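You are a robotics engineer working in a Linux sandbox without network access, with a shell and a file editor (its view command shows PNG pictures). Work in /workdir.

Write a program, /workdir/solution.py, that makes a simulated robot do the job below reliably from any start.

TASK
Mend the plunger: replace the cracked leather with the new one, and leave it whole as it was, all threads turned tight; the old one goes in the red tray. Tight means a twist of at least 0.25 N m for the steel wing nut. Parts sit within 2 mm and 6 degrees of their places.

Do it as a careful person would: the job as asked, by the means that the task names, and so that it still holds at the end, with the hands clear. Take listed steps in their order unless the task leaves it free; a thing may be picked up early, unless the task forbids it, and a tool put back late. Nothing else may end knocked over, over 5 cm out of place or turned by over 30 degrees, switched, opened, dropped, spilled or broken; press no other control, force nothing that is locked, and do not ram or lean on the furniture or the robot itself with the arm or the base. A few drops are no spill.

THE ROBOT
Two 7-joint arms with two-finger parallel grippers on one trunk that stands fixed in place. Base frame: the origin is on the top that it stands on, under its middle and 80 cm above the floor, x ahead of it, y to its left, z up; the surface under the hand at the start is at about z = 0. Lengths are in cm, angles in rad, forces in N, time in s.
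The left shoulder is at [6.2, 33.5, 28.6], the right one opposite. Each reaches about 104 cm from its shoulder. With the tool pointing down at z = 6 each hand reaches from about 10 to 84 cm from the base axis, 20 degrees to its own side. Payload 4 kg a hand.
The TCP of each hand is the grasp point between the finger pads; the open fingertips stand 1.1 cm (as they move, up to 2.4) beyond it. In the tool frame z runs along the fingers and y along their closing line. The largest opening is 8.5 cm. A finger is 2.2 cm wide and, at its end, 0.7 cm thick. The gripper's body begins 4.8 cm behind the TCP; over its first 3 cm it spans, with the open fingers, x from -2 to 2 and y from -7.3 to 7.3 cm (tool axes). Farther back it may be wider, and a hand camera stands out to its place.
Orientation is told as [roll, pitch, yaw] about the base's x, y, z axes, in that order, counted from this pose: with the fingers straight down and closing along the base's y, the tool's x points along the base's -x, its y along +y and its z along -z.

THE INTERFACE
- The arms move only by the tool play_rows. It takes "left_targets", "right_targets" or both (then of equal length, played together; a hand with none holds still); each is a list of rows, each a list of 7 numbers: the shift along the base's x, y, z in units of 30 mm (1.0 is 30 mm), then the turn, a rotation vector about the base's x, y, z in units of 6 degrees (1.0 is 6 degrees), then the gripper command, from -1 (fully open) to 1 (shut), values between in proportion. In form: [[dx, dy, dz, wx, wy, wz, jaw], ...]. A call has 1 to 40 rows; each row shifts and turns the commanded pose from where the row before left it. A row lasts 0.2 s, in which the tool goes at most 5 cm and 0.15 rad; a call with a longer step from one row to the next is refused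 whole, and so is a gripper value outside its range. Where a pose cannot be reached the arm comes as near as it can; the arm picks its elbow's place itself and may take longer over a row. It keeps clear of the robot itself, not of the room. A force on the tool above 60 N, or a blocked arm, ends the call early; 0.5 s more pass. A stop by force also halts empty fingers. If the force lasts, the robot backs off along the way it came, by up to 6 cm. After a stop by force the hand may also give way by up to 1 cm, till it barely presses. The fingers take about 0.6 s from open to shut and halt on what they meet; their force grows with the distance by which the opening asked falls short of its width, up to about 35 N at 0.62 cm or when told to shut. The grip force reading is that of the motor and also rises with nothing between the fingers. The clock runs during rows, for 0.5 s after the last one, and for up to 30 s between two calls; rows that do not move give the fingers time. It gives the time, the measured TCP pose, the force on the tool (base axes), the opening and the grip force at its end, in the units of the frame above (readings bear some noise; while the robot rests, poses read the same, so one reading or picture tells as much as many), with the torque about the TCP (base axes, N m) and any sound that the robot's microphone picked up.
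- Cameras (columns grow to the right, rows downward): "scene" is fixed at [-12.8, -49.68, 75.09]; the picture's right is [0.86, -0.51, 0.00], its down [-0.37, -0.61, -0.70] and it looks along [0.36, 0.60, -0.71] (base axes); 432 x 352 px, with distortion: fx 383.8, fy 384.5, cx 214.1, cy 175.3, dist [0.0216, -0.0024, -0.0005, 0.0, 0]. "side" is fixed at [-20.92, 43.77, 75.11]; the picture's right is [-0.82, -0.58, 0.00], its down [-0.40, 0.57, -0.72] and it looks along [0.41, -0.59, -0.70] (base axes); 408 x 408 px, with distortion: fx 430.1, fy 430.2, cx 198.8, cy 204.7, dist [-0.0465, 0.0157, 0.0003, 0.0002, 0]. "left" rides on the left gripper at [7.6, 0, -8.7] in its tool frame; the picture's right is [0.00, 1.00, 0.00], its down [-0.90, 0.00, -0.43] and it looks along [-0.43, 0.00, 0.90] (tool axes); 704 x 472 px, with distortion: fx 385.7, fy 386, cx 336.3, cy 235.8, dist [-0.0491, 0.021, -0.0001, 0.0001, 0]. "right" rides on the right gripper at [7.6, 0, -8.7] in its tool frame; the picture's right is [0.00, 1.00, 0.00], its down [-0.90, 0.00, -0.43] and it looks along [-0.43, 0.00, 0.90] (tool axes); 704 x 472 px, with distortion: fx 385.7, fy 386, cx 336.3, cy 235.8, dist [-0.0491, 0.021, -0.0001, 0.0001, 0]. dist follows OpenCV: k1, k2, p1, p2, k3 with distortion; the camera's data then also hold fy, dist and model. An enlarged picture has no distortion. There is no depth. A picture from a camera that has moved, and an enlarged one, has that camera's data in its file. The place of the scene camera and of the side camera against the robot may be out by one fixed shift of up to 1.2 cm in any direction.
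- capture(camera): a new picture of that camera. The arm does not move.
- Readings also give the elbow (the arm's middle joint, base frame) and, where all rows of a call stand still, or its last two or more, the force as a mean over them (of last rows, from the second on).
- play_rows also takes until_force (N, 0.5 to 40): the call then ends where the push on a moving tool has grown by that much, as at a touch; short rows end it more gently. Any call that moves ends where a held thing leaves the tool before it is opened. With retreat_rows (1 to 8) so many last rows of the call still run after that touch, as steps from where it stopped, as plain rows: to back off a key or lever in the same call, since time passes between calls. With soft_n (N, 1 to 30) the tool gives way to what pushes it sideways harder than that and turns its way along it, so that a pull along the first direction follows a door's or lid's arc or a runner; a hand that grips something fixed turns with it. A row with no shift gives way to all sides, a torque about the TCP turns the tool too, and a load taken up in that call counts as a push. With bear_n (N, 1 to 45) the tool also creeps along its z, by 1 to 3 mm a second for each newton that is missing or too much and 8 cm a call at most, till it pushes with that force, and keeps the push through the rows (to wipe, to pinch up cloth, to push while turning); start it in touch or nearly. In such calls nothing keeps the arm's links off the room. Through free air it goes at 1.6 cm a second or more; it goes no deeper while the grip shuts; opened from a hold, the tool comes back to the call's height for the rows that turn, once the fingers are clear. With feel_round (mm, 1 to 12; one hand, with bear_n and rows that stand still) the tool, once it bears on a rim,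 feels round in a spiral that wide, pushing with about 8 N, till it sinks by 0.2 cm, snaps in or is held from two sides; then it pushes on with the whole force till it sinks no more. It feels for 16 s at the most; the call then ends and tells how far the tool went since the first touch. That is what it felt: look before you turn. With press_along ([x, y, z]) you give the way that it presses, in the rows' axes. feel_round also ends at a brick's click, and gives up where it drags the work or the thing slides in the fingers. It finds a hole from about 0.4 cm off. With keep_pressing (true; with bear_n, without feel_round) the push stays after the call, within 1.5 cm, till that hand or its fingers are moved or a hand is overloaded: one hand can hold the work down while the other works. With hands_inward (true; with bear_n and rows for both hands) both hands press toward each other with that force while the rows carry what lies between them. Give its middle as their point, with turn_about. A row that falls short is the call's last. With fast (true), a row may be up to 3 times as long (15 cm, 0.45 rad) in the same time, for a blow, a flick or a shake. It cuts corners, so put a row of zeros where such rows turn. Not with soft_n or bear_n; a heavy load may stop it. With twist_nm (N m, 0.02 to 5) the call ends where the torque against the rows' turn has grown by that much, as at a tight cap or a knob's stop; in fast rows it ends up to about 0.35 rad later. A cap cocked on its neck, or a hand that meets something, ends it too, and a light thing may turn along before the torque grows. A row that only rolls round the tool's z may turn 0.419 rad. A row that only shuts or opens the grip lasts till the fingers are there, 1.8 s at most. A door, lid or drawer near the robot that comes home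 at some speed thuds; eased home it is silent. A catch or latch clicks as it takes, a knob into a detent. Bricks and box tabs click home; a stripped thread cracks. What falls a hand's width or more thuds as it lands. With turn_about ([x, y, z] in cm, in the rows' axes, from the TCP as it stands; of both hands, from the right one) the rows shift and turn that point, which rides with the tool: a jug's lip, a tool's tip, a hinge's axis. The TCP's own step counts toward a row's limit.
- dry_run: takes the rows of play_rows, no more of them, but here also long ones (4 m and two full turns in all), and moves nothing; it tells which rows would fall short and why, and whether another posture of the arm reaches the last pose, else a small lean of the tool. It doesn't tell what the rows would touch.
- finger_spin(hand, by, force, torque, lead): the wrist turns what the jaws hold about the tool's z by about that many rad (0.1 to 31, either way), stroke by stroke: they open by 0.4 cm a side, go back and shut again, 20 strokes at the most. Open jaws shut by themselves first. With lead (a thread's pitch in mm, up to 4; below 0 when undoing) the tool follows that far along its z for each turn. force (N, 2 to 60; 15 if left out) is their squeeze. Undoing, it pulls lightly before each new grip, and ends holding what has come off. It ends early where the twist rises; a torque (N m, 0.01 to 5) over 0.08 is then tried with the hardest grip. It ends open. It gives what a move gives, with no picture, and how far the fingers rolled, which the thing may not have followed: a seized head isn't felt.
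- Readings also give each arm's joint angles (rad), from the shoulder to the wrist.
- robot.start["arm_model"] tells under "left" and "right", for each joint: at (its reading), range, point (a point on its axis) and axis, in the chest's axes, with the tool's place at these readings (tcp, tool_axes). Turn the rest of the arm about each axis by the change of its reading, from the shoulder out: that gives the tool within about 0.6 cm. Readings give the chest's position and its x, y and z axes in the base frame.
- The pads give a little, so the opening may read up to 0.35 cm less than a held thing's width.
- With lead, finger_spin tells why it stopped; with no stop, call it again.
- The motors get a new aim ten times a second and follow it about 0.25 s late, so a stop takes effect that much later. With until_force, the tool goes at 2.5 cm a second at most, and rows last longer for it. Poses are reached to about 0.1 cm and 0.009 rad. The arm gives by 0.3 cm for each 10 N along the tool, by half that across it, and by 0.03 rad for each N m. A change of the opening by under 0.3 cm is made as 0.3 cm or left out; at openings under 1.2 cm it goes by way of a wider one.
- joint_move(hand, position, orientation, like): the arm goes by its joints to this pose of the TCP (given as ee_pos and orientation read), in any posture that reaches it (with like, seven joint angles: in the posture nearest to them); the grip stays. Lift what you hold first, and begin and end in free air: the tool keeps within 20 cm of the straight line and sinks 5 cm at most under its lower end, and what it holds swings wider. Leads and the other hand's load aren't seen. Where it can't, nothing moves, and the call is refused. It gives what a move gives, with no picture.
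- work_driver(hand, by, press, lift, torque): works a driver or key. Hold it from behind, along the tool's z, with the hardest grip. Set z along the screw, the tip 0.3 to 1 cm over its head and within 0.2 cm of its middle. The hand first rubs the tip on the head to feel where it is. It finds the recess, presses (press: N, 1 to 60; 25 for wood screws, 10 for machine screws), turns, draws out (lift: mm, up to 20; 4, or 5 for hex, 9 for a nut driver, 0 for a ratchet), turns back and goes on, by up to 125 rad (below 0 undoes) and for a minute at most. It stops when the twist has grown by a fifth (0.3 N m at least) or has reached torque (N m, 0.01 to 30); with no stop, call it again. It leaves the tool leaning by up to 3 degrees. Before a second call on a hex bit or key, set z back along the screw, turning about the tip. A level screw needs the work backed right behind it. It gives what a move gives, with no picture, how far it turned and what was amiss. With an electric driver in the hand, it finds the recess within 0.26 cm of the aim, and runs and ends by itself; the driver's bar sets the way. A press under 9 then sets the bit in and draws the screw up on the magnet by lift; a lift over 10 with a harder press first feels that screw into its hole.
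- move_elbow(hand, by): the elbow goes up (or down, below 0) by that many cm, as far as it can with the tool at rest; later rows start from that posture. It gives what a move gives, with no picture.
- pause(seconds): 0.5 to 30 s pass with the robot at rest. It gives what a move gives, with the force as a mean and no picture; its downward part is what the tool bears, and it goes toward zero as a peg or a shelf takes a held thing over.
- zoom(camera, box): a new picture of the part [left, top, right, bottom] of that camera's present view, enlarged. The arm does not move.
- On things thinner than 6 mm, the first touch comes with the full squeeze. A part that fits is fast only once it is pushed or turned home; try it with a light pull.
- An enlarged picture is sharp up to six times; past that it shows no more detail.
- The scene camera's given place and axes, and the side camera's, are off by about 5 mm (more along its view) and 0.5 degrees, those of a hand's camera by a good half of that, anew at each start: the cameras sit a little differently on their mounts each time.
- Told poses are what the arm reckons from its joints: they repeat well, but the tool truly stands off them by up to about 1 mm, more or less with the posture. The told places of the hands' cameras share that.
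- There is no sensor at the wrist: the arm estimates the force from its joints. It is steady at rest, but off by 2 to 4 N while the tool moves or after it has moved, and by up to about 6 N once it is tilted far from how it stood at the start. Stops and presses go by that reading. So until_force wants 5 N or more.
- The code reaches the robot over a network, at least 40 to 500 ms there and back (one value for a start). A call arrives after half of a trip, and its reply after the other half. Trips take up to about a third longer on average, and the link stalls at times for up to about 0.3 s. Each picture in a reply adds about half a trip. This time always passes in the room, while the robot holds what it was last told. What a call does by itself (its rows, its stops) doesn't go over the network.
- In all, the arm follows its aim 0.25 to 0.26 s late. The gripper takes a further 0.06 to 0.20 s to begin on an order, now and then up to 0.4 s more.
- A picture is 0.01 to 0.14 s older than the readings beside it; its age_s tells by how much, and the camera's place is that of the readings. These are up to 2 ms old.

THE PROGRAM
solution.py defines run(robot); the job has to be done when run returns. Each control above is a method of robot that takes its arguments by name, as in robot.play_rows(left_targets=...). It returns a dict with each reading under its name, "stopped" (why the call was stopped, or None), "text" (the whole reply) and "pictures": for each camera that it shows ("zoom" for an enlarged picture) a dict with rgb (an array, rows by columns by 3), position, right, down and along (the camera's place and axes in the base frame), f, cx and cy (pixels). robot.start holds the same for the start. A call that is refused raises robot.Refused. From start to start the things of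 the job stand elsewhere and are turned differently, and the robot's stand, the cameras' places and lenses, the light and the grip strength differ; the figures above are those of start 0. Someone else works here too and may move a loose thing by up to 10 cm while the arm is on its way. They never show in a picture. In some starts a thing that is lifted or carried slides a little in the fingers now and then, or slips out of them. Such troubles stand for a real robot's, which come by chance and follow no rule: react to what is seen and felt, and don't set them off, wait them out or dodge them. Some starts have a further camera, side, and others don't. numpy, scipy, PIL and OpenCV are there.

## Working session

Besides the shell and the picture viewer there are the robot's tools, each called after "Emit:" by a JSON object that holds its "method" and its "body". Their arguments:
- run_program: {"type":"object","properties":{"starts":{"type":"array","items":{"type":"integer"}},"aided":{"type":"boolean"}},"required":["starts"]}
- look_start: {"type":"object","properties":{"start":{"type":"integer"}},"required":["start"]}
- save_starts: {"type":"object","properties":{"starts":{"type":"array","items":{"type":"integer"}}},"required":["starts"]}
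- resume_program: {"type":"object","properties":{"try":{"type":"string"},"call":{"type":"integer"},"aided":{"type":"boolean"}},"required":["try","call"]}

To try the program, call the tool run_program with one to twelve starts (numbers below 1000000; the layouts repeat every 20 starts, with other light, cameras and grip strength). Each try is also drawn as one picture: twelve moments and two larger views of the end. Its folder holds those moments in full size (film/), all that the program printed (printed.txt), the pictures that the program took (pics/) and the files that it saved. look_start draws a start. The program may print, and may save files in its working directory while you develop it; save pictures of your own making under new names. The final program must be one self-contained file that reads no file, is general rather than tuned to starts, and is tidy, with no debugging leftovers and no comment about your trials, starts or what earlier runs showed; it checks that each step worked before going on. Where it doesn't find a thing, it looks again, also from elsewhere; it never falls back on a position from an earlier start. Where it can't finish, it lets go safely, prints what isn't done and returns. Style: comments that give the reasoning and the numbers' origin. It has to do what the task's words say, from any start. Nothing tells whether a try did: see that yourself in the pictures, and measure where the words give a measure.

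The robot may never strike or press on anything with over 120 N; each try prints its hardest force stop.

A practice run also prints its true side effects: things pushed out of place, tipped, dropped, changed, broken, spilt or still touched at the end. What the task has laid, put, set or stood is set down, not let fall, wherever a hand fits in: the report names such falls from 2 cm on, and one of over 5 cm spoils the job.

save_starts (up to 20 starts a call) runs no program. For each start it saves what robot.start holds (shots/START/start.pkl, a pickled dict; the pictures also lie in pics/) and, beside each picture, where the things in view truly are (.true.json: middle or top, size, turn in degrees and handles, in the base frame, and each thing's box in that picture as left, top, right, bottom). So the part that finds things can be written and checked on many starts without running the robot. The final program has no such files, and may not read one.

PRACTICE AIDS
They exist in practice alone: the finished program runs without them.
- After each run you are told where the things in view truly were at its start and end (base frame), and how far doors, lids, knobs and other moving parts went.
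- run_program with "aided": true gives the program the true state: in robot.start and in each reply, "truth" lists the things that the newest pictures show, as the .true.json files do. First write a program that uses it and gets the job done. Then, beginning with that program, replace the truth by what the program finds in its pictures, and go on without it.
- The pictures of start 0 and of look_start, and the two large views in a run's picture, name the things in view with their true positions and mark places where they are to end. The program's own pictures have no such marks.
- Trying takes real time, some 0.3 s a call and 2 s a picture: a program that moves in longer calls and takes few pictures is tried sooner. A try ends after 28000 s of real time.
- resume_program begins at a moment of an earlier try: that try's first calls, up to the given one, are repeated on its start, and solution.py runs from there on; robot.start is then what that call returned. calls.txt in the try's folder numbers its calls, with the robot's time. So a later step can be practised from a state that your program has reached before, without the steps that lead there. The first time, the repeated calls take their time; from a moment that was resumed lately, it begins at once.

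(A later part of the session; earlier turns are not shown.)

```bash
cd /workdir && cat dev/p3_vision.py
```

```text
# ---------------------------------------------------------------- pictures

def sample(image, pixels):
    """Bilinear lookup at any array of pixels; zero outside.  remap wants them as a 2-D block."""
    flat = pixels.reshape(-1, 2).astype(np.float32)
    block = np.pad(flat, ((0, 1024 - len(flat) % 1024), (0, 0))).reshape(-1, 1024, 2)
    values = cv2.remap(image, block, None, cv2.INTER_LINEAR).reshape(-1, *image.shape[2:])
    return values[:len(flat)].reshape(*pixels.shape[:-1], *image.shape[2:])


def edge_map(rgb):
    """Thin colour edges, as vectors at twice their direction's angle (so that the side that
    is lighter doesn't matter).  Their length saturates at 1 a few times above the picture's
    own grain: tan leather on wood then counts as much as brass on black, in any light."""
    lab = cv2.cvtColor(cv2.GaussianBlur(rgb.astype(np.float32) / 255, (0, 0), 1.0), cv2.COLOR_RGB2Lab)
    dv, du = np.gradient(lab, axis=(0, 1))
    cosine, sine = (du * du - dv * dv).sum(2), 2 * (du * dv).sum(2)
    strength, double = np.sqrt(np.hypot(cosine, sine)), np.arctan2(sine, cosine)
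    height, width = strength.shape
    pixels = np.dstack(np.meshgrid(np.arange(width), np.arange(height)))
    across = np.dstack([np.cos(double / 2), np.sin(double / 2)])
    ahead, behind = sample(strength, pixels + across), sample(strength, pixels - across)
    grain = np.median(strength)
    crest = (strength > ahead) & (strength >= behind) & (strength > 1.5 * grain)
    peak, ahead, behind, double = strength[crest], ahead[crest], behind[crest], double[crest]
    # A parabola through the three values gives the crest between the pixels.
    exact = pixels[crest] + across[crest] * (0.5 * (ahead - behind) / (2 * peak - ahead - behind))[:, None]
    vectors = np.c_[np.cos(double), np.sin(double)] * (peak ** 2 / (peak ** 2 + (3 * grain) ** 2))[:, None]
    edges = np.zeros((height, width, 2), np.float32)
    for corner in np.ndindex(2, 2):
        cell = np.floor(exact).astype(int) + corner
        share = (1 - np.abs(exact - cell)).prod(1)
        np.add.at(edges, (cell[:, 1].clip(0, height - 1), cell[:, 0].clip(0, width - 1)),
                  vectors * share[:, None])
    return edges


class View:
    """An undistorted picture of the hand's camera, with the tool's pose at that moment."""

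    def __init__(self, picture, tool, opening, mount):
        self.rgb, self.tool, self.opening = picture["rgb"], tool, opening
        self.f, self.centre = picture["f"], np.array([picture["cx"], picture["cy"]])
        self.told_eye = np.array(picture["position"], float)
        self.told_axes = np.array([picture["right"], picture["down"], picture["along"]], float).T
        self.edges, self.blurred = edge_map(self.rgb), {}
        self.smooth = cv2.GaussianBlur(self.rgb.astype(np.float32), (0, 0), 1.5)
        self.set_mount(mount)

    def set_mount(self, mount):
        """mount: the camera's shift and turn from its told place, in the tool's axes."""
        self.eye = self.told_eye + self.tool.R @ mount[:3]
        self.axes = turn(self.tool.R @ mount[3:]) @ self.told_axes

    def project(self, points):
        q = (points - self.eye) @ self.axes
        return self.centre + self.f * q[..., :2] / np.maximum(q[..., 2:], 0.1)

    def scale(self, point):
        """Pixels to the cm at that point."""
        return self.f / np.linalg.norm(point - self.eye)

    def outline(self, points, tangents):
        """Pixels of edge points and the edges' normals there."""
        pixels = self.project(points)
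        along = self.project(points + 0.01 * tangents) - pixels
        along /= np.linalg.norm(along, axis=-1, keepdims=True) + 1e-12
        return pixels, along[..., ::-1] * [-1, 1]

    def support(self, pixels, normals, blur):
        """1 on a clear edge of that direction, falling off over blur pixels; 0 on average in clutter."""
        if blur not in self.blurred:
            self.blurred[blur] = cv2.GaussianBlur(self.edges, (0, 0), blur) * np.float32(2.507 * blur)
        found = sample(self.blurred[blur], pixels)
        nu, nv = normals[..., 0], normals[..., 1]
        return np.minimum(found[..., 0] * (nu * nu - nv * nv) + found[..., 1] * 2 * nu * nv, 1.2)

    def sees(self, points, others=()):
        """Which points lie in the picture, hidden neither by a finger nor by the other things."""
        pixels = self.project(points)
        seen = ((pixels > 2) & (pixels < np.array(self.rgb.shape[1::-1]) - 3)).all(-1)
        eye, sight = (self.eye - self.tool.p) @ self.tool.R, (points - self.eye) @ self.tool.R
        for x in np.linspace(-1.15, 1.15, 7):       # slices through the 2.2 cm wide fingers
            share = (x - eye[0]) / np.minimum(sight[..., 0], -1e-6)
            outward = np.abs(eye[1] + share * sight[..., 1]) - self.opening / 2
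            back = fingertip(self.opening) - eye[2] - share * sight[..., 2]
            # A finger is 0.7 cm thick at its end, and its links spread out from there.
            seen &= ~((share < 1) & (back > -0.1) & (outward > 0) & (outward < 0.85 + 0.55 * back))
        for other in others:
            seen &= ~other.hides(self.eye, points)
        return seen

    def hue(self, points):
        """log(red / green) and log(blue / green), which shade and exposure hardly change."""
        logs = np.log(sample(self.smooth, self.project(points)) + 10)
        return logs[..., [0, 2]] - logs[..., 1:2]


def rate(support, normals):
    """A score from the support of a model's edges.  Edges of four directions are rated apart
    and all must do well, so that a straight rim nearby cannot pass for a part seen edge-on."""
    weights = np.cos(np.arctan2(normals[:, 1:], normals[:, :1]) - np.arange(4) * np.pi / 4) ** 6
    return np.sqrt((support @ weights / (weights.sum(0) + 1)).clip(0)).mean(-1) ** 2


def match(view, shape, middles, turns, step, others=()):
    """How well a shape matches, for each turn and each place of its middle (a grid of that step).
    Edges are blurred by half a step, so that none falls between two places."""
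    scores = np.zeros((len(turns), len(middles)))
    # Within a 10 cm tile the shape shows much the same edges.
    tiles = (middles[:, :2] - middles[:, :2].min(0)) // 10 @ [100, 1]
    for tile in np.unique(tiles):
        places = middles[tiles == tile]
        centre = places.mean(0)
        blur = round(max(1.0, 0.5 * step * view.scale(centre)), 1)
        shifts = ((places - centre) @ view.axes).astype(np.float32)[:, None]
        for index, R in enumerate(turns):
            model, some = Placed.about(shape, centre, R), slice(None, None, 1 + len(shape.points) // 150)
            points, tangents = model.points[some], model.tangents[some]
            shown = ~np.any([thing.hides(view.eye, points) for thing in (model, *others)], 0)
            _, normals = view.outline(points[shown], tangents[shown])
            q = shifts + ((points[shown] - view.eye) @ view.axes).astype(np.float32)
            support = view.support(view.centre + view.f * q[..., :2] / q[..., 2:].clip(0.1), normals, blur)
            scores[index, tiles == tile] = rate(support, normals)
    return scores


def search(view, shape, middles, turns, step, others=()):
    """Yields the matches from the best one down, each 2 cm at least from those before."""
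    scores = match(view, shape, middles, turns, step, others)
    best = scores.max(0)
    while best.max() >= 0:
        i = best.argmax()
        yield Placed.about(shape, middles[i], turns[scores[:, i].argmax()], best[i])
        best[apart(middles, middles[i]) < 2] = -1


def pull_to_edges(outlines, slack, blurs):
    """Gauss-Newton on the edge support.  outlines(x) gives (view, pixels, normals) for each
    view; x starts at zero and is held there by priors as wide as slack.  Returns x and
    the score."""
    x, prior = np.zeros(len(slack)), np.asarray(slack, float) ** -2
    for blur in blurs:
        for _ in range(5):
            now = outlines(x)
            slopes = np.array([np.concatenate([((moved[1] - pixels) * normals).sum(1) / 1e-4
                                               for (_, pixels, normals), moved in zip(now, outlines(x + nudge))])
                               for nudge in 1e-4 * np.eye(len(x))])
            behind, weight, ahead = (np.concatenate([view.support(pixels + side * normals, normals, blur).clip(0)
                                                     for view, pixels, normals in now]) for side in (-0.5, 0, 0.5))
            # Neighbouring points share their errors, so four of them count as one.
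            x += np.linalg.solve((slopes * weight) @ slopes.T / (4 * blur ** 2) + np.diag(prior),
                                 slopes @ (ahead - behind) / 4 - prior * x)
    return x, rate(weight, np.vstack([normals for _, _, normals in now]))


def fit(view, guess, shift, tilt, others=(), squash=0.0):
    """Refines a guess that is right to about 1.5 mm.  shift (cm along x, y, z) and tilt (degrees)
    say how far it may be out; squash, how oval the jaws may have pressed it."""
    facing = ~guess.hides(view.eye, guess.points)
    shown = facing & view.sees(guess.points, others)
    if shown.sum() < 20:
        return Placed(guess.shape, guess.p, guess.R)
    arms, tangents = guess.points[shown] - guess.middle, guess.tangents[shown]
    closing = view.tool.R[:, 1]
    crosswise = np.cross(closing, guess.axis)

    def outlines(x):
        change = turn(guess.R @ x[3:6]) @ (np.eye(3) - x[6] * np.outer(closing, closing)
                                           + x[7] * np.outer(crosswise, crosswise))
        return [(view, *view.outline(guess.middle + x[:3] + arms @ change.T, tangents @ change.T))]

    twist = 0 if guess.shape.round else max(tilt, 5)
    slack = np.r_[shift, np.radians([tilt, tilt, twist]), squash, squash / 4] + 1e-5
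    scale = view.scale(guess.middle)
    x, score = pull_to_edges(outlines, slack, [round(max(1.0, cm * scale), 1) for cm in (0.07, 0.04, 0.022)])
    # The few edges of a thing that is mostly hidden would fit almost anywhere, and count for less.
    return Placed.about(guess.shape, guess.middle + x[:3], turn(guess.R @ x[3:6]) @ guess.R,
                        score * min(1, shown.sum() / facing.sum() / 0.6))


def calibrate(views, rough):
    """The plunger's axis and the camera's true mount, from views with the hand turned to
    several sides: an error in the mount turns with the hand, while the plunger stays."""
    middles = rough + PLUNGER.middle + grid(around(1.4, 0.1), around(1.4, 0.1), [0])
    apparent = np.concatenate([next(search(view, PLUNGER, middles, [np.eye(3)], 0.1)).p[:2] for view in views])
    system = np.vstack([np.c_[np.eye(2), -view.tool.R[:2, :2]] for view in views])
    first = np.linalg.lstsq(system, apparent, rcond=None)[0]
    start = np.r_[first, 0, 0, 0, 0]
    plunger = Placed(PLUNGER, [*first[:2], 0])
    shown = []
    for view in views:
        view.set_mount(start[2:])
        shown.append(view.sees(plunger.points, [plunger]))

    def outlines(x):
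        for view in views:
            view.set_mount(start[2:] + x[2:])
        return [(view, *view.outline(plunger.points[s] + [*x[:2], 0], plunger.tangents[s]))
                for view, s in zip(views, shown)]

    # The mount is out by about 3 mm and 0.3 degrees, says the robot's description.
    x, score = pull_to_edges(outlines, [0.3, 0.3, 0.3, 0.3, 0.4, 0.005, 0.005, 0.005], (8, 6, 4, 3, 2, 1.5))
    return plunger.p + [*x[:2], 0], start[2:] + x[2:], score
```

```bash
cd /workdir && cat dev/p4_arm.py
```

```text
# ---------------------------------------------------------------- the bench and the arm

class Bench:
    """The top seen from above, in 2.5 mm cells, each with the hue that it first and last showed."""

    STEP = 0.25
    XS, YS = np.arange(-8, 40, STEP), np.arange(-42, 42, STEP)

    def __init__(self):
        self.cells = grid(self.XS, self.YS, [0]).reshape(len(self.XS), len(self.YS), 3)
        self.hue = np.full((len(self.XS), len(self.YS), 2), np.nan)
        self.first, self.wood = self.hue.copy(), None

    def update(self, view, others):
        # Under a flat line of sight, tall things would cover too much of the top.
        seen = view.sees(self.cells, others) & (apart(self.cells, view.eye) < 1.3 * view.eye[2])
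        self.hue[seen] = cv2.medianBlur(view.hue(self.cells)[..., [0, 1, 1]].copy(), 3)[seen][:, :2]
        self.first = np.where(np.isnan(self.first), self.hue, self.first)
        if self.wood is None:
            self.wood = np.median(self.hue[seen], axis=0)       # most of the first view is wood
        # Wood strays by 0.1 at most from its hue, but a lamp's sheen pales it by up to 40 %.
        pale = np.clip(self.hue @ self.wood / (self.wood @ self.wood), 0.6, 1.0)
        self.bare = np.linalg.norm(self.hue - pale[..., None] * self.wood, axis=-1) < 0.17
        self.red = self.hue[..., 0] - self.wood[0] > 0.4
        self.green = self.hue[..., 0] - self.wood[0] < -0.55
        self.clutter = ~(self.bare | self.red | self.green | np.isnan(self.hue[..., 0]))

    def distance_to(self, mask):
        """For each cell, how far the nearest cell of the mask is."""
        return np.minimum(cv2.distanceTransform((~mask).astype(np.uint8), cv2.DIST_L2, 5) * self.STEP, 50)

    def look_up(self, table, points):
        i = np.rint((points[..., 0] - self.XS[0]) / self.STEP).astype(int).clip(0, len(self.XS) - 1)
        j = np.rint((points[..., 1] - self.YS[0]) / self.STEP).astype(int).clip(0, len(self.YS) - 1)
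        return table[i, j]


SHOULDER = np.array([6.2, -33.5, 28.6])
UPPER_ARM, FOREARM, HAND = 42.1, 31.4, 31.0       # between the joints' points in the robot's arm model
# The robot's own post, its foot and the two arms' columns, as (x, y, radius, top).
ROBOT = [(0, 0, 1.7, 200), (0, 0, 5.0, 9), (6.2, -33.5, 4.8, 36), (6.2, 33.5, 4.8, 36)]


def hand_balls(opening):
    """Balls (x, y, z, radius, in the tool's axes) that enclose fingers, links, camera and wrist."""
    tip, half = fingertip(opening), opening / 2
    balls = [(0, 0, -8.5, 4.0), (-4.5, 0, -7, 3.0), (7.8, 0, -9.8, 2.8)]
    balls += [(0, 0, z, 4.7) for z in (-13, -18, -23, -27, -31)]
    for side in (1, -1):
        balls += [(x, side * (half + 0.35), tip - 0.5, 0.5) for x in (-0.6, 0.6)]
        balls += [(0, side * (half + 0.6), tip - 2.3, 1.2), (0, side * (half + 0.7), tip - 4.3, 1.4),
                  (0, side * (half + 2.0), tip - 5.1, 1.4), (0, side * (half / 2 + 3.1), -6.3, 2.1),
                  (5.5, side * 2.3, -14, 2.5)]
    return np.array(balls)


def wrist_roll(pose):
    """How far the last joint is from its middle, where the camera points 25 degrees to the
    left of the line from the shoulder to the wrist."""
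    return pose.yaw - (bearing(pose.p - HAND * pose.R[:, 2] - SHOULDER) - 155)


def comfortable(pose):
    """A quick test of the joints' ranges: the elbow folds no further than to bring the wrist within
    about 25 cm of the shoulder, the wrist bends by 117 degrees and rolls by 175 either way."""
    wrist = pose.p - HAND * pose.R[:, 2] - SHOULDER
    span = np.linalg.norm(wrist)
    if not 25.5 < span < UPPER_ARM + FOREARM - 1:
        return False
    eased = np.degrees(np.arccos((span ** 2 + FOREARM ** 2 - UPPER_ARM ** 2) / (2 * span * FOREARM)))
    return angle_between(pose.R[:, 2], wrist / span) - eased < 112 and abs(wrist_roll(pose)) < 165


def strain(pose):
    """A cost that grows toward the ends of the last joint's range."""
    roll = abs(wrist_roll(pose))
    return roll / 150 + max(0, roll - 130) / 30


FELL_SHORT = "the arm fell short of its pose"


class Arm:
    """Moves one hand to absolute poses.  Rows count from the commanded pose, which the robot
    does not tell, so it is kept here as aim."""

    def __init__(self, robot, side):
        self.robot, self.side = robot, side
        # The hand starts at yaw 0, with its last joint wound far to one side or the other.
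        self.aim = Pose([0, 0, 0], 0 if robot.start[side + "_joint angles"][6] > 0 else -360)
        self.read(robot.start)
        self.aim, self.asked = self.pose, self.opening
        self.mount = np.zeros(6)
        picture = robot.start["pictures"][side]
        self.frame = np.array(picture["rgb"].shape[1::-1])
        self.f, self.centre = picture["f"], np.array([picture["cx"], picture["cy"]])
        self.eye = (picture["position"] - self.pose.p) @ self.pose.R
        self.axes = self.pose.R.T @ np.array([picture["right"], picture["down"], picture["along"]]).T

    def read(self, reply):
        R = Rotation.from_euler("xyz", reply[self.side + "_orientation"]).as_matrix() @ FINGERS_DOWN
        self.pose = Pose.from_axes(reply[self.side + "_ee_pos"], R, self.aim.yaw)
        self.opening = reply[self.side + "_opening"]
        self.force = np.array(reply[self.side + "_force"])
        self.twist = reply[self.side + "_wrist_torque"][2]

    def rows(self, path):
        """Rows for (pose, opening) pairs, and the pose at which they end.  Shifts are given in
        whole 0.1 mm and turns in whole mrad, as finer ones get lost; the rest is carried over."""
        p, R, rows = self.aim.p, self.aim.R, []
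        for pose, opening in path:
            shift = np.round(pose.p - p, 2)
            rotvec = np.round(Rotation.from_matrix(pose.R @ R.T).as_rotvec(), 3)
            p, R = p + shift, turn(rotvec) @ R
            rows.append(np.r_[shift / 3, np.degrees(rotvec) / 6, np.clip(1 - opening / 4.25, -1, 1)].tolist())
        return {self.side + "_targets": rows}, Pose.from_axes(p, R, path[-1][0].yaw)

    def move(self, *way, step=3.0, roll=22.0, rest=0, **options):
        """Goes through poses and openings (plain numbers) in turn; returns why it was stopped, if it was."""
        path, pose, opening = [], self.aim, self.asked
        for goal in way:
            if isinstance(goal, Pose):
                path += [(between, opening) for between in pose.steps_to(goal, step, roll)]
                pose = goal
            else:
                opening = goal
                path.append((pose, opening))
        path += [(pose, opening)] * rest
        for first in range(0, len(path), 40):
            piece, start = path[first:first + 40], self.aim
            rows, end = self.rows(piece)
            try:
                reply = self.robot.play_rows(**rows, **options)
            except self.robot.Refused as why:
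                raise Trouble(f"a move was refused ({why})") from why
            self.aim, self.asked = end, piece[-1][1]
            self.read(reply)
            short = "out of reach" in reply["text"] and self.pose.off(self.aim) > 0.3
            stopped = reply["stopped"] or (FELL_SHORT if short else None)
            if stopped:
                # The reply says whether the command now lies on the rows' line or at the measured pose.
                line = end.p - start.p
                if "line" in stopped and np.linalg.norm(line) > 0.3:
                    self.aim = start.toward(end, (self.pose.p - start.p) @ line / (line @ line))
                else:
                    nearest = min((pose for pose, _ in piece), key=self.pose.off)
                    self.aim = self.pose = Pose.from_axes(self.pose.p, self.pose.R, nearest.yaw)
                return stopped
        return None

    def can_reach(self, way):
        path, pose = [], self.aim
        for goal in way:
            path += [(between, self.asked) for between in
                     (pose.toward(goal, share) for share in (0.25, 0.5, 0.75, 1.0))]
            pose = goal
        try:
            return "every row is in reach" in self.robot.dry_run(**self.rows(path)[0])["text"]
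        except self.robot.Refused:
            return False

    def look(self, point=None, radius=None):
        """The whole view, or that much round a point, enlarged.  Either comes without distortion."""
        middle, half = self.frame / 2, self.frame / 2
        if point is not None:
            q = ((point - self.pose.p) @ self.pose.R - self.eye) @ self.axes
            depth = max(q[2], 1.0)
            half = half * np.clip(self.f * radius / depth / half[1], 1 / 6, 1)    # sharp up to six times
            middle = np.clip(self.centre + self.f * q[:2] / depth, half, self.frame - half)
        reply = self.robot.zoom(camera=self.side, box=[int(x) for x in (*(middle - half), *(middle + half))])
        return View(reply["pictures"]["zoom"], self.pose, self.opening, self.mount)
```

```bash
cd /workdir && sed -n 1,400p dev/p5_job.py
```

```text
# ---------------------------------------------------------------- the job

# The hand starts high over the bench and works below the tall presses that stand at its far side.
HIGH, FAR_SIDE = 42.0, 35.0
# From these the camera overlooks the bench between the robot and the presses.
OVERLOOKS = [Pose(p, yaw) for p, yaw in (([22, -5, 32], -180), ([14, -12, 32], -180), ([18, 14, 32], -180),
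                                         ([22, -16, 32], -120), ([20, 8, 32], -90), ([8, -14, 34], -150))]
# A model that has SEEN of its edges borne out is taken to be there; a thing in full view scores about
# 0.7.  Among thousands of turns tried on clutter the best may reach 0.57, so only above SURE is a search over.
SEEN, SURE = 0.45, 0.6
CLUTTER_TOP = 4.2   # no loose thing near the plunger is taller; most are flat
PLATE_TOP = 1.0     # the plunger's green plate with its bolts
STEEPEST = 50       # a part goes on the rod only if held within so many degrees of the tool's axis
# The task asks for 0.25 N m, and the wrist's reading strays by up to 0.25 N m from its zero.
TIGHT = 0.55
YAWS = np.arange(-270, 121, 15)


class Job:
    def __init__(self, robot):
        self.robot, self.arm, self.bench = robot, Arm(robot, "right"), Bench()
        cup_rests = [(0, 0), (180, 0), (25, 0), (90, 0)]
        self.nut = Part("wing nut", NUT, STEEL, NUT_SEAT, [NUT_HUB, NUT_WING_TIPS, NUT_FACES],
                        [(0, 0), (126, 0), (90, 19), (90, -19)])
        self.spreader = Part("spreader", SPREADER, BRASS, SPREADER_SEAT, [SPREADER_HUB, SPREADER_DISC],
                             [(0, 0), (116, 0), (180, 0), (25, 0)])
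        self.old = Part("cracked leather", LEATHER, GREY, LEATHER_SEAT, [LEATHER_WALL], cup_rests)
        self.new = Part("new leather", LEATHER, TAN, LEATHER_SEAT, [LEATHER_WALL], cup_rests)
        self.parts = [self.nut, self.spreader, self.old, self.new]
        self.axis = self.tray = None        # foot of the plunger's axis; the tray, as Placed
        self.stroke = None                  # the yaws between which the hand turns the nut
        self.held = self.grip = None        # the part in the fingers, and how it was taken
        self.in_hand = None                 # that part as Placed in the tool's axes
        self.held_at = 0.0                  # the opening at which it was taken
        self.bound_for = self.arm.pose      # the end of the last way through free air
        self.barred = []                    # those of them at which, or on the way to which, the arm fell short

    # ------------------------------------------------------------ room and routes

    def on_rod(self, part):
        return part.place is not None and apart(part.place.p, self.axis) < 0.3 \
            and part.place.tilt < 20 and part.seat - 0.3 < part.place.p[2] < ROD_TOP

    def obstacles(self, but=None):
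        """Standing cylinders that the hand must avoid, and how far each cell of the bench is from the
        green plate and from clutter.  To fetch or mount a part (but), it may go close round the rod."""
        pillars, clutter = list(ROBOT), self.bench.clutter.copy()
        if self.axis is not None:
            pillars += [(*self.axis[:2], 3.0, 3.4), *Placed(ROD, self.axis).pillars()]    # stem with set screw, rod
            if but is None:
                pillars.append((*self.axis[:2], 2.9, 12.0))
        if self.tray is not None:
            pillars += [(x, y, 0.15, TRAY_RIM) for x, y, _ in self.tray.points[::2]]
        for part in self.parts:
            if part.place is not None:
                clutter &= apart(self.bench.cells, part.place.middle) > part.shape.size + 0.8
                pillars += [] if part is but else part.place.pillars()
        return np.array(pillars), self.bench.distance_to(self.bench.green), self.bench.distance_to(clutter)

    def clearance(self, pose, opening, obstacles, load=False):
        """The hand's least distance from what it must not touch (with load, also that of what it holds),
        and the fingers' from clutter, most of which is far flatter than it is taken to be."""
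        balls, (pillars, to_plate, to_clutter) = hand_balls(opening), obstacles
        if load and self.held:
            balls = np.vstack([balls, np.pad(self.in_hand.points[::6], ((0, 0), (0, 1)))])
        centres, radii = pose.p + balls[:, :3] @ pose.R.T, balls[:, 3:]
        heights = centres[:, 2:]
        if (heights - radii).min() < -0.05:
            return -1, -1

        def gaps(beside, above):
            return (np.where((beside > 0) & (above > 0), np.hypot(beside, above), np.maximum(beside, above))
                    - radii).min(1)

        clutter = gaps(self.bench.look_up(to_clutter, centres)[:, None], heights - CLUTTER_TOP)
        body = balls[:, 2] < -4
        return min(gaps(apart(centres[:, None], pillars[:, :3]) - pillars[:, 2], heights - pillars[:, 3]).min(),
                   gaps(self.bench.look_up(to_plate, centres)[:, None], heights - PLATE_TOP).min(),
                   gaps(FAR_SIDE - centres[:, :1], heights - (HIGH - 6))[body].min(),
                   clutter[body].min()), clutter.min()

    def route(self, goal, opening, then=()):
        """Up, across and down to the goal, as low and as straight as is clear; else by the middle of
        the bench, where the upright hand can turn freely.  None if the arm can go neither way."""
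        start, obstacles = self.arm.aim, self.obstacles()

        def ways(by_middle):
            for rise, bend in ((0, 0), (3, 0), (3, 6), (8, 0), (8, 6), (14, 0), (14, 10), (20, 0), (20, 10)):
                z = min(max(start.p[2], goal.p[2]) + rise, max(start.p[2], 35))
                half = start.toward(goal, 0.5).level(z)
                between = [Pose([23, bend, z], yaw) for yaw in (start.yaw, goal.yaw)] if by_middle \
                    else [half.at(half.p + [bend, 0, 0])]
                yield [start.level(z), *between, goal.level(z), goal]

        def clear(way):
            across = [pose for a, b in zip(way, way[1:-1]) for pose in a.steps_to(b, 2.0)]
            # Wherever the hand stands now, it has to be able to leave.
            return all(comfortable(pose) and min(self.clearance(pose, opening, obstacles, load=True)) > 0.3
                       for pose in across if pose.off(way[0]) > 1 or way[0].p[2] < 25)

        for by_middle in (False, True):
            way = next(filter(clear, ways(by_middle)), None)
            if way and self.arm.can_reach([*way, *then]):
                return way
        return None

    def choose(self, options, opening):
        """The cheapest of the options (cost, the poses to be at, anything else) that the arm
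        can reach, and the way to its first pose.  Close neighbours of one that failed are passed over."""
        failed = list(self.barred)
        for _, poses, *more in sorted(options, key=lambda option: option[0]):
            if len(failed) < len(self.barred) + 40 and all(poses[0].off(pose) > 1.5 for pose in failed):
                way = self.route(poses[0], opening, poses[1:])
                if way:
                    return way, poses, *more
                failed.append(poses[0])
        raise Trouble("the hand finds no clear way there")

    def move(self, *way, **options):
        """Moves; tells whether the touch or twist that was asked for ended the move."""
        stopped = self.arm.move(*way, **options)
        if self.held and self.arm.opening < max(self.held_at - 0.4, self.grip.squeeze + 0.12):
            part, self.held = self.held, None
            part.fell = True
            raise Trouble(f"the {part.name} slipped out of the fingers")
        if stopped == FELL_SHORT:
            self.barred.append(self.bound_for)
        if stopped == FELL_SHORT or stopped and not {"until_force", "twist_nm"} & set(options):
            raise Trouble(stopped)
        return bool(stopped)

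    def follow(self, way, opening=None):
        """A move through free air, at whose end the hand must be where it was sent."""
        if not way:
            raise Trouble("the hand finds no clear way there")
        self.bound_for = way[-1]
        self.move(*([] if opening is None else [opening]), *way)
        if self.arm.pose.off(way[-1]) > 0.3:    # more than the arm's own 1 mm and 0.009 rad: the aim has drifted
            self.arm.aim = self.arm.pose
            self.move(way[-1])

    def go(self, goal, opening):
        self.follow(self.route(goal, opening), opening)

    def centre(self, target, point=(0, 0, 0), within=0.06):
        """Brings a point of the tool right over the target.  A move leaves up to 1 mm, and
        such small ones overshoot, so only half of what is missing is asked for."""
        for _ in range(3):
            error = (target - self.arm.pose.p - self.arm.pose.R @ point) * [1, 1, 0]
            if np.linalg.norm(error) < within:
                break
            self.move(self.arm.aim.at(self.arm.aim.p + error * (0.5 if np.linalg.norm(error) < 0.15 else 1)))

    # ------------------------------------------------------------ looking

    def carried(self, pose=None):
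        """The held part in the base frame, with the hand as it is or at that pose."""
        pose = pose or self.arm.pose
        return Placed(self.held.shape, pose.p + pose.R @ self.in_hand.p, pose.R @ self.in_hand.R)

    def in_the_way(self, but=None):
        """The things that may hide a part: the rod and what is on it or in the hand."""
        things = [Placed(ROD, self.axis)] + [part.place for part in self.parts
                                             if part is not but and self.on_rod(part)]
        return things + ([self.carried()] if self.held and self.held is not but else [])

    def survey(self):
        view = self.arm.look()
        others = [] if self.axis is None else [Placed(PLUNGER_BULK, self.axis)]
        if self.held:
            load = self.carried()
            others.append(Placed(Shape(circles=[(load.shape.size, z) for z in (-2, 2)],
                                       rings=[(0, load.shape.size, -2, 2)]), load.middle))
        self.bench.update(view, others)
        return view

    def overlooks(self, here=True):
        """Whole views of the bench: from where the hand is, then from one overlook after another."""
        if here:
            yield self.survey()
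        for pose in OVERLOOKS:
            way = self.route(pose, self.arm.asked if self.held else 0.0)
            if way:
                self.follow(way, None if self.held else 0.0)    # shut fingers hide the least
                yield self.survey()

    def has_its_colour(self, part, view, place):
        body = place.p + part.shape.body @ place.R.T
        hues = view.hue(body[view.sees(body, self.in_the_way(part))]) - self.bench.wood
        return part.matches(hues).sum() > part.colour.share * len(hues)

    def accept(self, part, view, found, least=SEEN):
        """The fit, if it is good and of the part's colour.  Depth is the least sure thing in a
        picture, so a part that seems sunk in the bench is drawn up the line of sight."""
        if found.score < least or not self.has_its_colour(part, view, found):
            return None
        sight = (view.eye - found.middle) / (view.eye - found.middle)[2]
        return Placed(part.shape, found.p + sight * max(0, -found.bottom), found.R, found.score)

    def inspect(self, part, guess):
        """A close look for the part within 1 cm of the guess: its place, or None if it is not there."""
        view, others = self.arm.look(guess.middle, part.shape.size + 1.2), self.in_the_way(part)
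        middles = guess.middle + grid(around(1.0, 0.1), around(1.0, 0.1), [0])
        rough = next(search(view, part.shape, middles, part.turns(guess.R, 90 if guess.tilt < 10 else 15), 0.1, others))
        # Most likely it stands just as guessed; else it leans, or lies on something.
        level = fit(view, rough, (0.15, 0.15, 0.03), 0.5, others)
        free = fit(view, fit(view, rough, (0.3, 0.3, 0.5), 10, others), (0.3, 0.3, 0.5), 10, others)
        return self.accept(part, view, free if free.score > level.score + 0.05 or guess.tilt > 5 else level)

    def inspect_fallen(self, part, middle, reach):
        """A close look for the part within that reach, however it is turned.  So many fits
        are tried that the best of them has to be well above chance."""
        view, others = self.arm.look(middle, part.shape.size + reach), self.in_the_way(part)
        middles, turns = middle + grid(around(reach, 0.2), around(reach, 0.2), [0]), part.all_turns()
        scores, fits = match(view, part.shape, middles, turns, 0.26, others), []
        for index in np.argsort(-scores.max(1))[:50]:
            rough = Placed.about(part.shape, middles[scores[index].argmax()], turns[index])
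            for _ in range(3):
                rough = fit(view, rough, (0.4, 0.4, 0.6), 10, others)
            fits.append(rough)
        fits.sort(key=lambda place: -place.score)
        return next(filter(None, (self.accept(part, view, place, SEEN + 0.05) for place in fits[:10])), None)

    def inspect_rod(self, part):
        """A close look for the part at any height on the rod."""
        view, others = self.arm.look(self.axis + UP * (part.seat + ROD_TOP + 1.5) / 2, 4.0), self.in_the_way(part)
        middles = self.axis + part.shape.middle + grid(around(0.1, 0.1), around(0.1, 0.1),
                                                       np.arange(part.seat, ROD_TOP, 0.1))
        rough = next(search(view, part.shape, middles, part.turns(np.eye(3)), 0.1, others))
        return self.accept(part, view, fit(view, rough, (0.1, 0.1, 0.1), 2, others))

    def inspect_hand(self):
        """Looks how the held part sits: it may have slid or swung between the pads."""
        part, expected, tool = self.held, self.carried(), self.arm.pose.R
        view, others = self.arm.look(expected.middle, part.shape.size + 0.8), self.in_the_way(part)
        middles = expected.middle + grid(around(1.5, 0.1), around(0.2, 0.2), around(1.5, 0.1)) @ tool.T
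        swung = [turn(tool[:, 1] * np.radians(a)) @ expected.R for a in around(48, 4)]
        spun = [turn(tool[:, 2] * np.radians(a)) @ expected.R for a in around(45, 7.5)]
        guesses = [expected] + [next(search(view, part.shape, middles, turns, 0.1, others)) for turns in (swung, spun)]
        found = max((fit(view, guess, (0.15, 0.15, 0.15), 2.5, others, squash=0.06 if part.shape is LEATHER else 0)
                     for guess in guesses), key=lambda place: place.score)
        if found.score < SEEN:
            found = self.inspect_fallen(part, expected.middle, 1.0)
        if found is None:
            raise Trouble(f"the {part.name} cannot be made out in the fingers")
        self.in_hand = Placed(part.shape, (found.p - self.arm.pose.p) @ tool, tool.T @ found.R)
        return found

    def guesses(self, part, view):
        """The likeliest places of the part in a whole view."""
        cells = self.bench.cells + UP
        coloured = part.matches(view.hue(cells) - self.bench.wood) & view.sees(cells, self.in_the_way(part))
        marked = cv2.blur(coloured.astype(np.float32), (9, 9)) > 0.6 * part.colour.share     # over 2 x 2 cm
        for other in self.parts:
            if other is not part and other.place is not None and not self.on_rod(other):
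                marked &= apart(cells, other.place.middle) > 2
        # Where that colour is new, it is most likely the part's; elsewhere it may be a daisy's or a bolt's.
        new = self.bench.distance_to(part.matches(self.bench.first - self.bench.wood)) > 1
        guesses = []
        for region in (marked & new, marked & ~new):
            found = []
            for rest in (part.rests if part.fell else part.rests[:1]) if region.any() else []:
                height = -Placed.about(part.shape, np.zeros(3), rest).bottom
                found += islice(search(view, part.shape, self.bench.cells[region] + UP * height,
                                       part.turns(rest, step=15), Bench.STEP), 3)
            found.sort(key=lambda guess: -guess.score)
            guesses += [guess for i, guess in enumerate(found) if guess.score > 0.15
                        and all(apart(guess.middle, better.middle) > 1.5 for better in found[:i])][:3]
        return guesses

    def find(self, part):
        """Searches rod and bench for the part; after a fall, also the top of the plunger."""
        def looks():
            for count, view in enumerate(self.overlooks()):
                part.fell |= count > 1      # not to be seen standing, so it may have been knocked over
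                shows_rod = view.sees(self.axis[None] + UP * 10)[0]
                if shows_rod and (part is not self.new or part.fell):
                    yield self.inspect_rod(part)
                for guess in self.guesses(part, view):
                    yield self.inspect_fallen(part, guess.middle, 1.4) if part.fell else self.inspect(part, guess)
                if shows_rod and part.fell:
                    yield self.inspect_fallen(part, self.axis + UP * 9, 2.6)

        finds = []
        for found in filter(None, looks()):
            finds.append(found)
            if found.score > SURE or not part.fell:
                break
        if not finds:
            raise GiveUp(f"the {part.name} is nowhere to be seen")
        part.place = max(finds, key=lambda place: place.score)

    def find_tray(self):
        for view in self.overlooks():
            places = self.bench.cells[self.bench.red & (self.bench.distance_to(~self.bench.red) > 1)]
            if self.tray is not None:       # a held leather may hide its middle
                places = np.vstack([places, self.tray.p + grid(around(1, 0.25), around(1, 0.25), [0])])
            if len(places):
                others = self.in_the_way()
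                turns = [spin(a) for a in range(0, 180, 5)]
                rough = next(search(view, TRAY, places + TRAY.middle, turns, Bench.STEP, others))
                found = fit(view, rough, (0.3, 0.3, 0), 0, others)
                if found.score > SEEN:
                    self.tray = found
                    return
        raise GiveUp("the red tray is nowhere to be seen")

    def find_plunger(self):
        """Finds it by its green base, then circles it to learn its axis and the camera's mount."""
        for view in self.overlooks(here=False):
            places = self.bench.cells[self.bench.distance_to(self.bench.green) < 3]
            if len(places) == 0:
                continue
            rough = next(search(view, PLUNGER, places + PLUNGER.middle, [np.eye(3)], Bench.STEP))
            if rough.score < 0.3:
                continue
            self.axis = rough.p
            low, high = self.choose_stroke()
            views = [self.arm.look(self.axis + UP * 9, 4.5)]
            for yaw, z in ((low + 30, 22), (low, 15.5), (low + 60, 15.5), (high, 15.5), (high - 60, 15.5)):
                self.go(Pose(self.axis + UP * z, yaw), 7.0)
                views.append(self.arm.look(self.axis + UP * 9, 4.5))
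            axis, mount, score = calibrate(views, self.axis)
            if score > SEEN:
                self.axis, self.arm.mount = axis, mount
                for part in (self.old, self.spreader):
                    part.place = Placed(part.shape, axis + UP * part.seat)
                return
        raise GiveUp("the plunger is nowhere to be seen")

    def choose_stroke(self):
        """Half a turn of the hand round the rod, as near the wrist's middle as the camera's
        room beside the robot's post allows."""
        obstacles = (np.array(ROBOT), *self.obstacles()[1:])
        for low in range(-180, -221, -10):
            poses = [Pose(self.axis + UP * 12.3, yaw) for yaw in range(low, low + 181, 10)]
            if all(self.clearance(pose, 6.0, obstacles)[0] > 2.0 for pose in poses):
                break
        self.stroke = low, low + 180
        return self.stroke

    # ------------------------------------------------------------ taking and setting down

    def upward(self, part, grip, R):
        """What is to point up when a part that is turned by R in the tool's axes is set down: its top, or
        either side of the cracked leather.  A nut held by its faces is laid with its wings level."""
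        axis = R[:, 1] if grip is NUT_FACES else R[:, 2]
        return -axis if (part is self.old or grip is NUT_FACES) and axis[2] > 0 else axis

    def stances(self, place, grip):
        """Tool poses that close along one of the grip's lines, pitched about it, each with the two
        points at which the pads are to meet the part.  The pads' friction forgives a line that is
        20 degrees off, so the jaws stay level that far."""
        middle, shifts = place.p + place.axis * grip.height, [0] if place.tilt < 10 else [0, -0.55, 0.55]
        for line in np.array(grip.lines) @ place.R.T:
            slope, yaw = 90 - angle_between(line, UP), (bearing(line) - 90) % 360
            contacts = middle + np.outer([-0.5, 0.5], line) * grip.width
            for turns, pitch, shift in grid([0, -360], around(70, 5), shifts) if abs(slope) < 45 else []:
                pose = Pose.leaning(middle, yaw + turns, slope - np.clip(slope, -20.5, 20.5), pitch)
                if comfortable(pose):
                    yield pose.at(middle + pose.R @ [shift, 0, grip.depth - fingertip(grip.width)]), contacts

    def grasps(self, part):
        """Ways to take the part where it lies, with their costs.  Best is a tool along the part's axis."""
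        place, obstacles = part.place, self.obstacles(but=part)
        floor = 0.0 if self.on_rod(part) else max(place.bottom, TRAY_FLOOR * self.is_in_tray(part))
        # After a miss, chance has a say in the costs, so that the same way is not tried for ever.
        dice = np.random.default_rng(part.misses)
        for rank, grip in enumerate(part.grips):
            tip = fingertip(grip.width)
            for pose, contacts in self.stances(place, grip):
                # The fingertips' corners stay 2 mm off the spreader's disc and 1 mm off the bench.
                if grip.shoulder:
                    lowest = ((pose.tips(grip.width) - place.p) @ place.axis).min()
                    pose = pose.at(pose.p + place.axis * np.clip(grip.shoulder + 0.2 - lowest, 0, 0.6))
                pose = pose.up(max(0, floor + 0.1 - pose.tips(grip.width)[:, 2].min()))
                # The part must meet the pads well inside their rims, and the fingers nowhere sooner.
                q = (np.vstack([contacts, place.points]) - pose.p) @ pose.R
                inside = np.minimum(1.1 - np.abs(q[:, 0]), tip - q[:, 2])
                bite = inside[:2].min()
                if bite < (0.05 if grip is NUT_WING_TIPS else 0.3) or np.ptp(q[inside > -0.1, 1]) > grip.width + 0.3:
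                    continue
                room, to_clutter = self.clearance(pose, grip.opening, obstacles)
                if room < 0.1:
                    continue
                top = self.upward(part, grip, pose.R.T @ place.R)
                skew = angle_between(top, -UP)
                # To stand the part up, the hand can lean 65 degrees with its camera above, else 45.
                left = max(0, skew - (65 if top[0] > 0 else 45)) + 250 * (grip is NUT_FACES)
                # The wings are best square to the fingers, and out of their way.
                wings = 0 if part.shape.round else 1 - np.abs(place.R[:, 0] @ pose.R[:, :2]).max()
                awry = abs(q[0, 0]) + abs(q[0, 2] - q[1, 2])
                cost = skew / 12 + left / 10 + 2 * rank + 20 * wings + awry + strain(pose) - min(room, 1.5) \
                    - 2 * min(to_clutter, 1.0) - 20 * min(bite, 0.4) + 2 * part.misses * dice.random()
                back = UP - pose.R[:, 1] * pose.R[2, 1]     # upward, but between the jaws
                hover = pose.level(ROD_TOP + 4.5) if self.on_rod(part) else pose.at(pose.p + 8 * back)
                yield cost, [hover, pose], grip, bite
```

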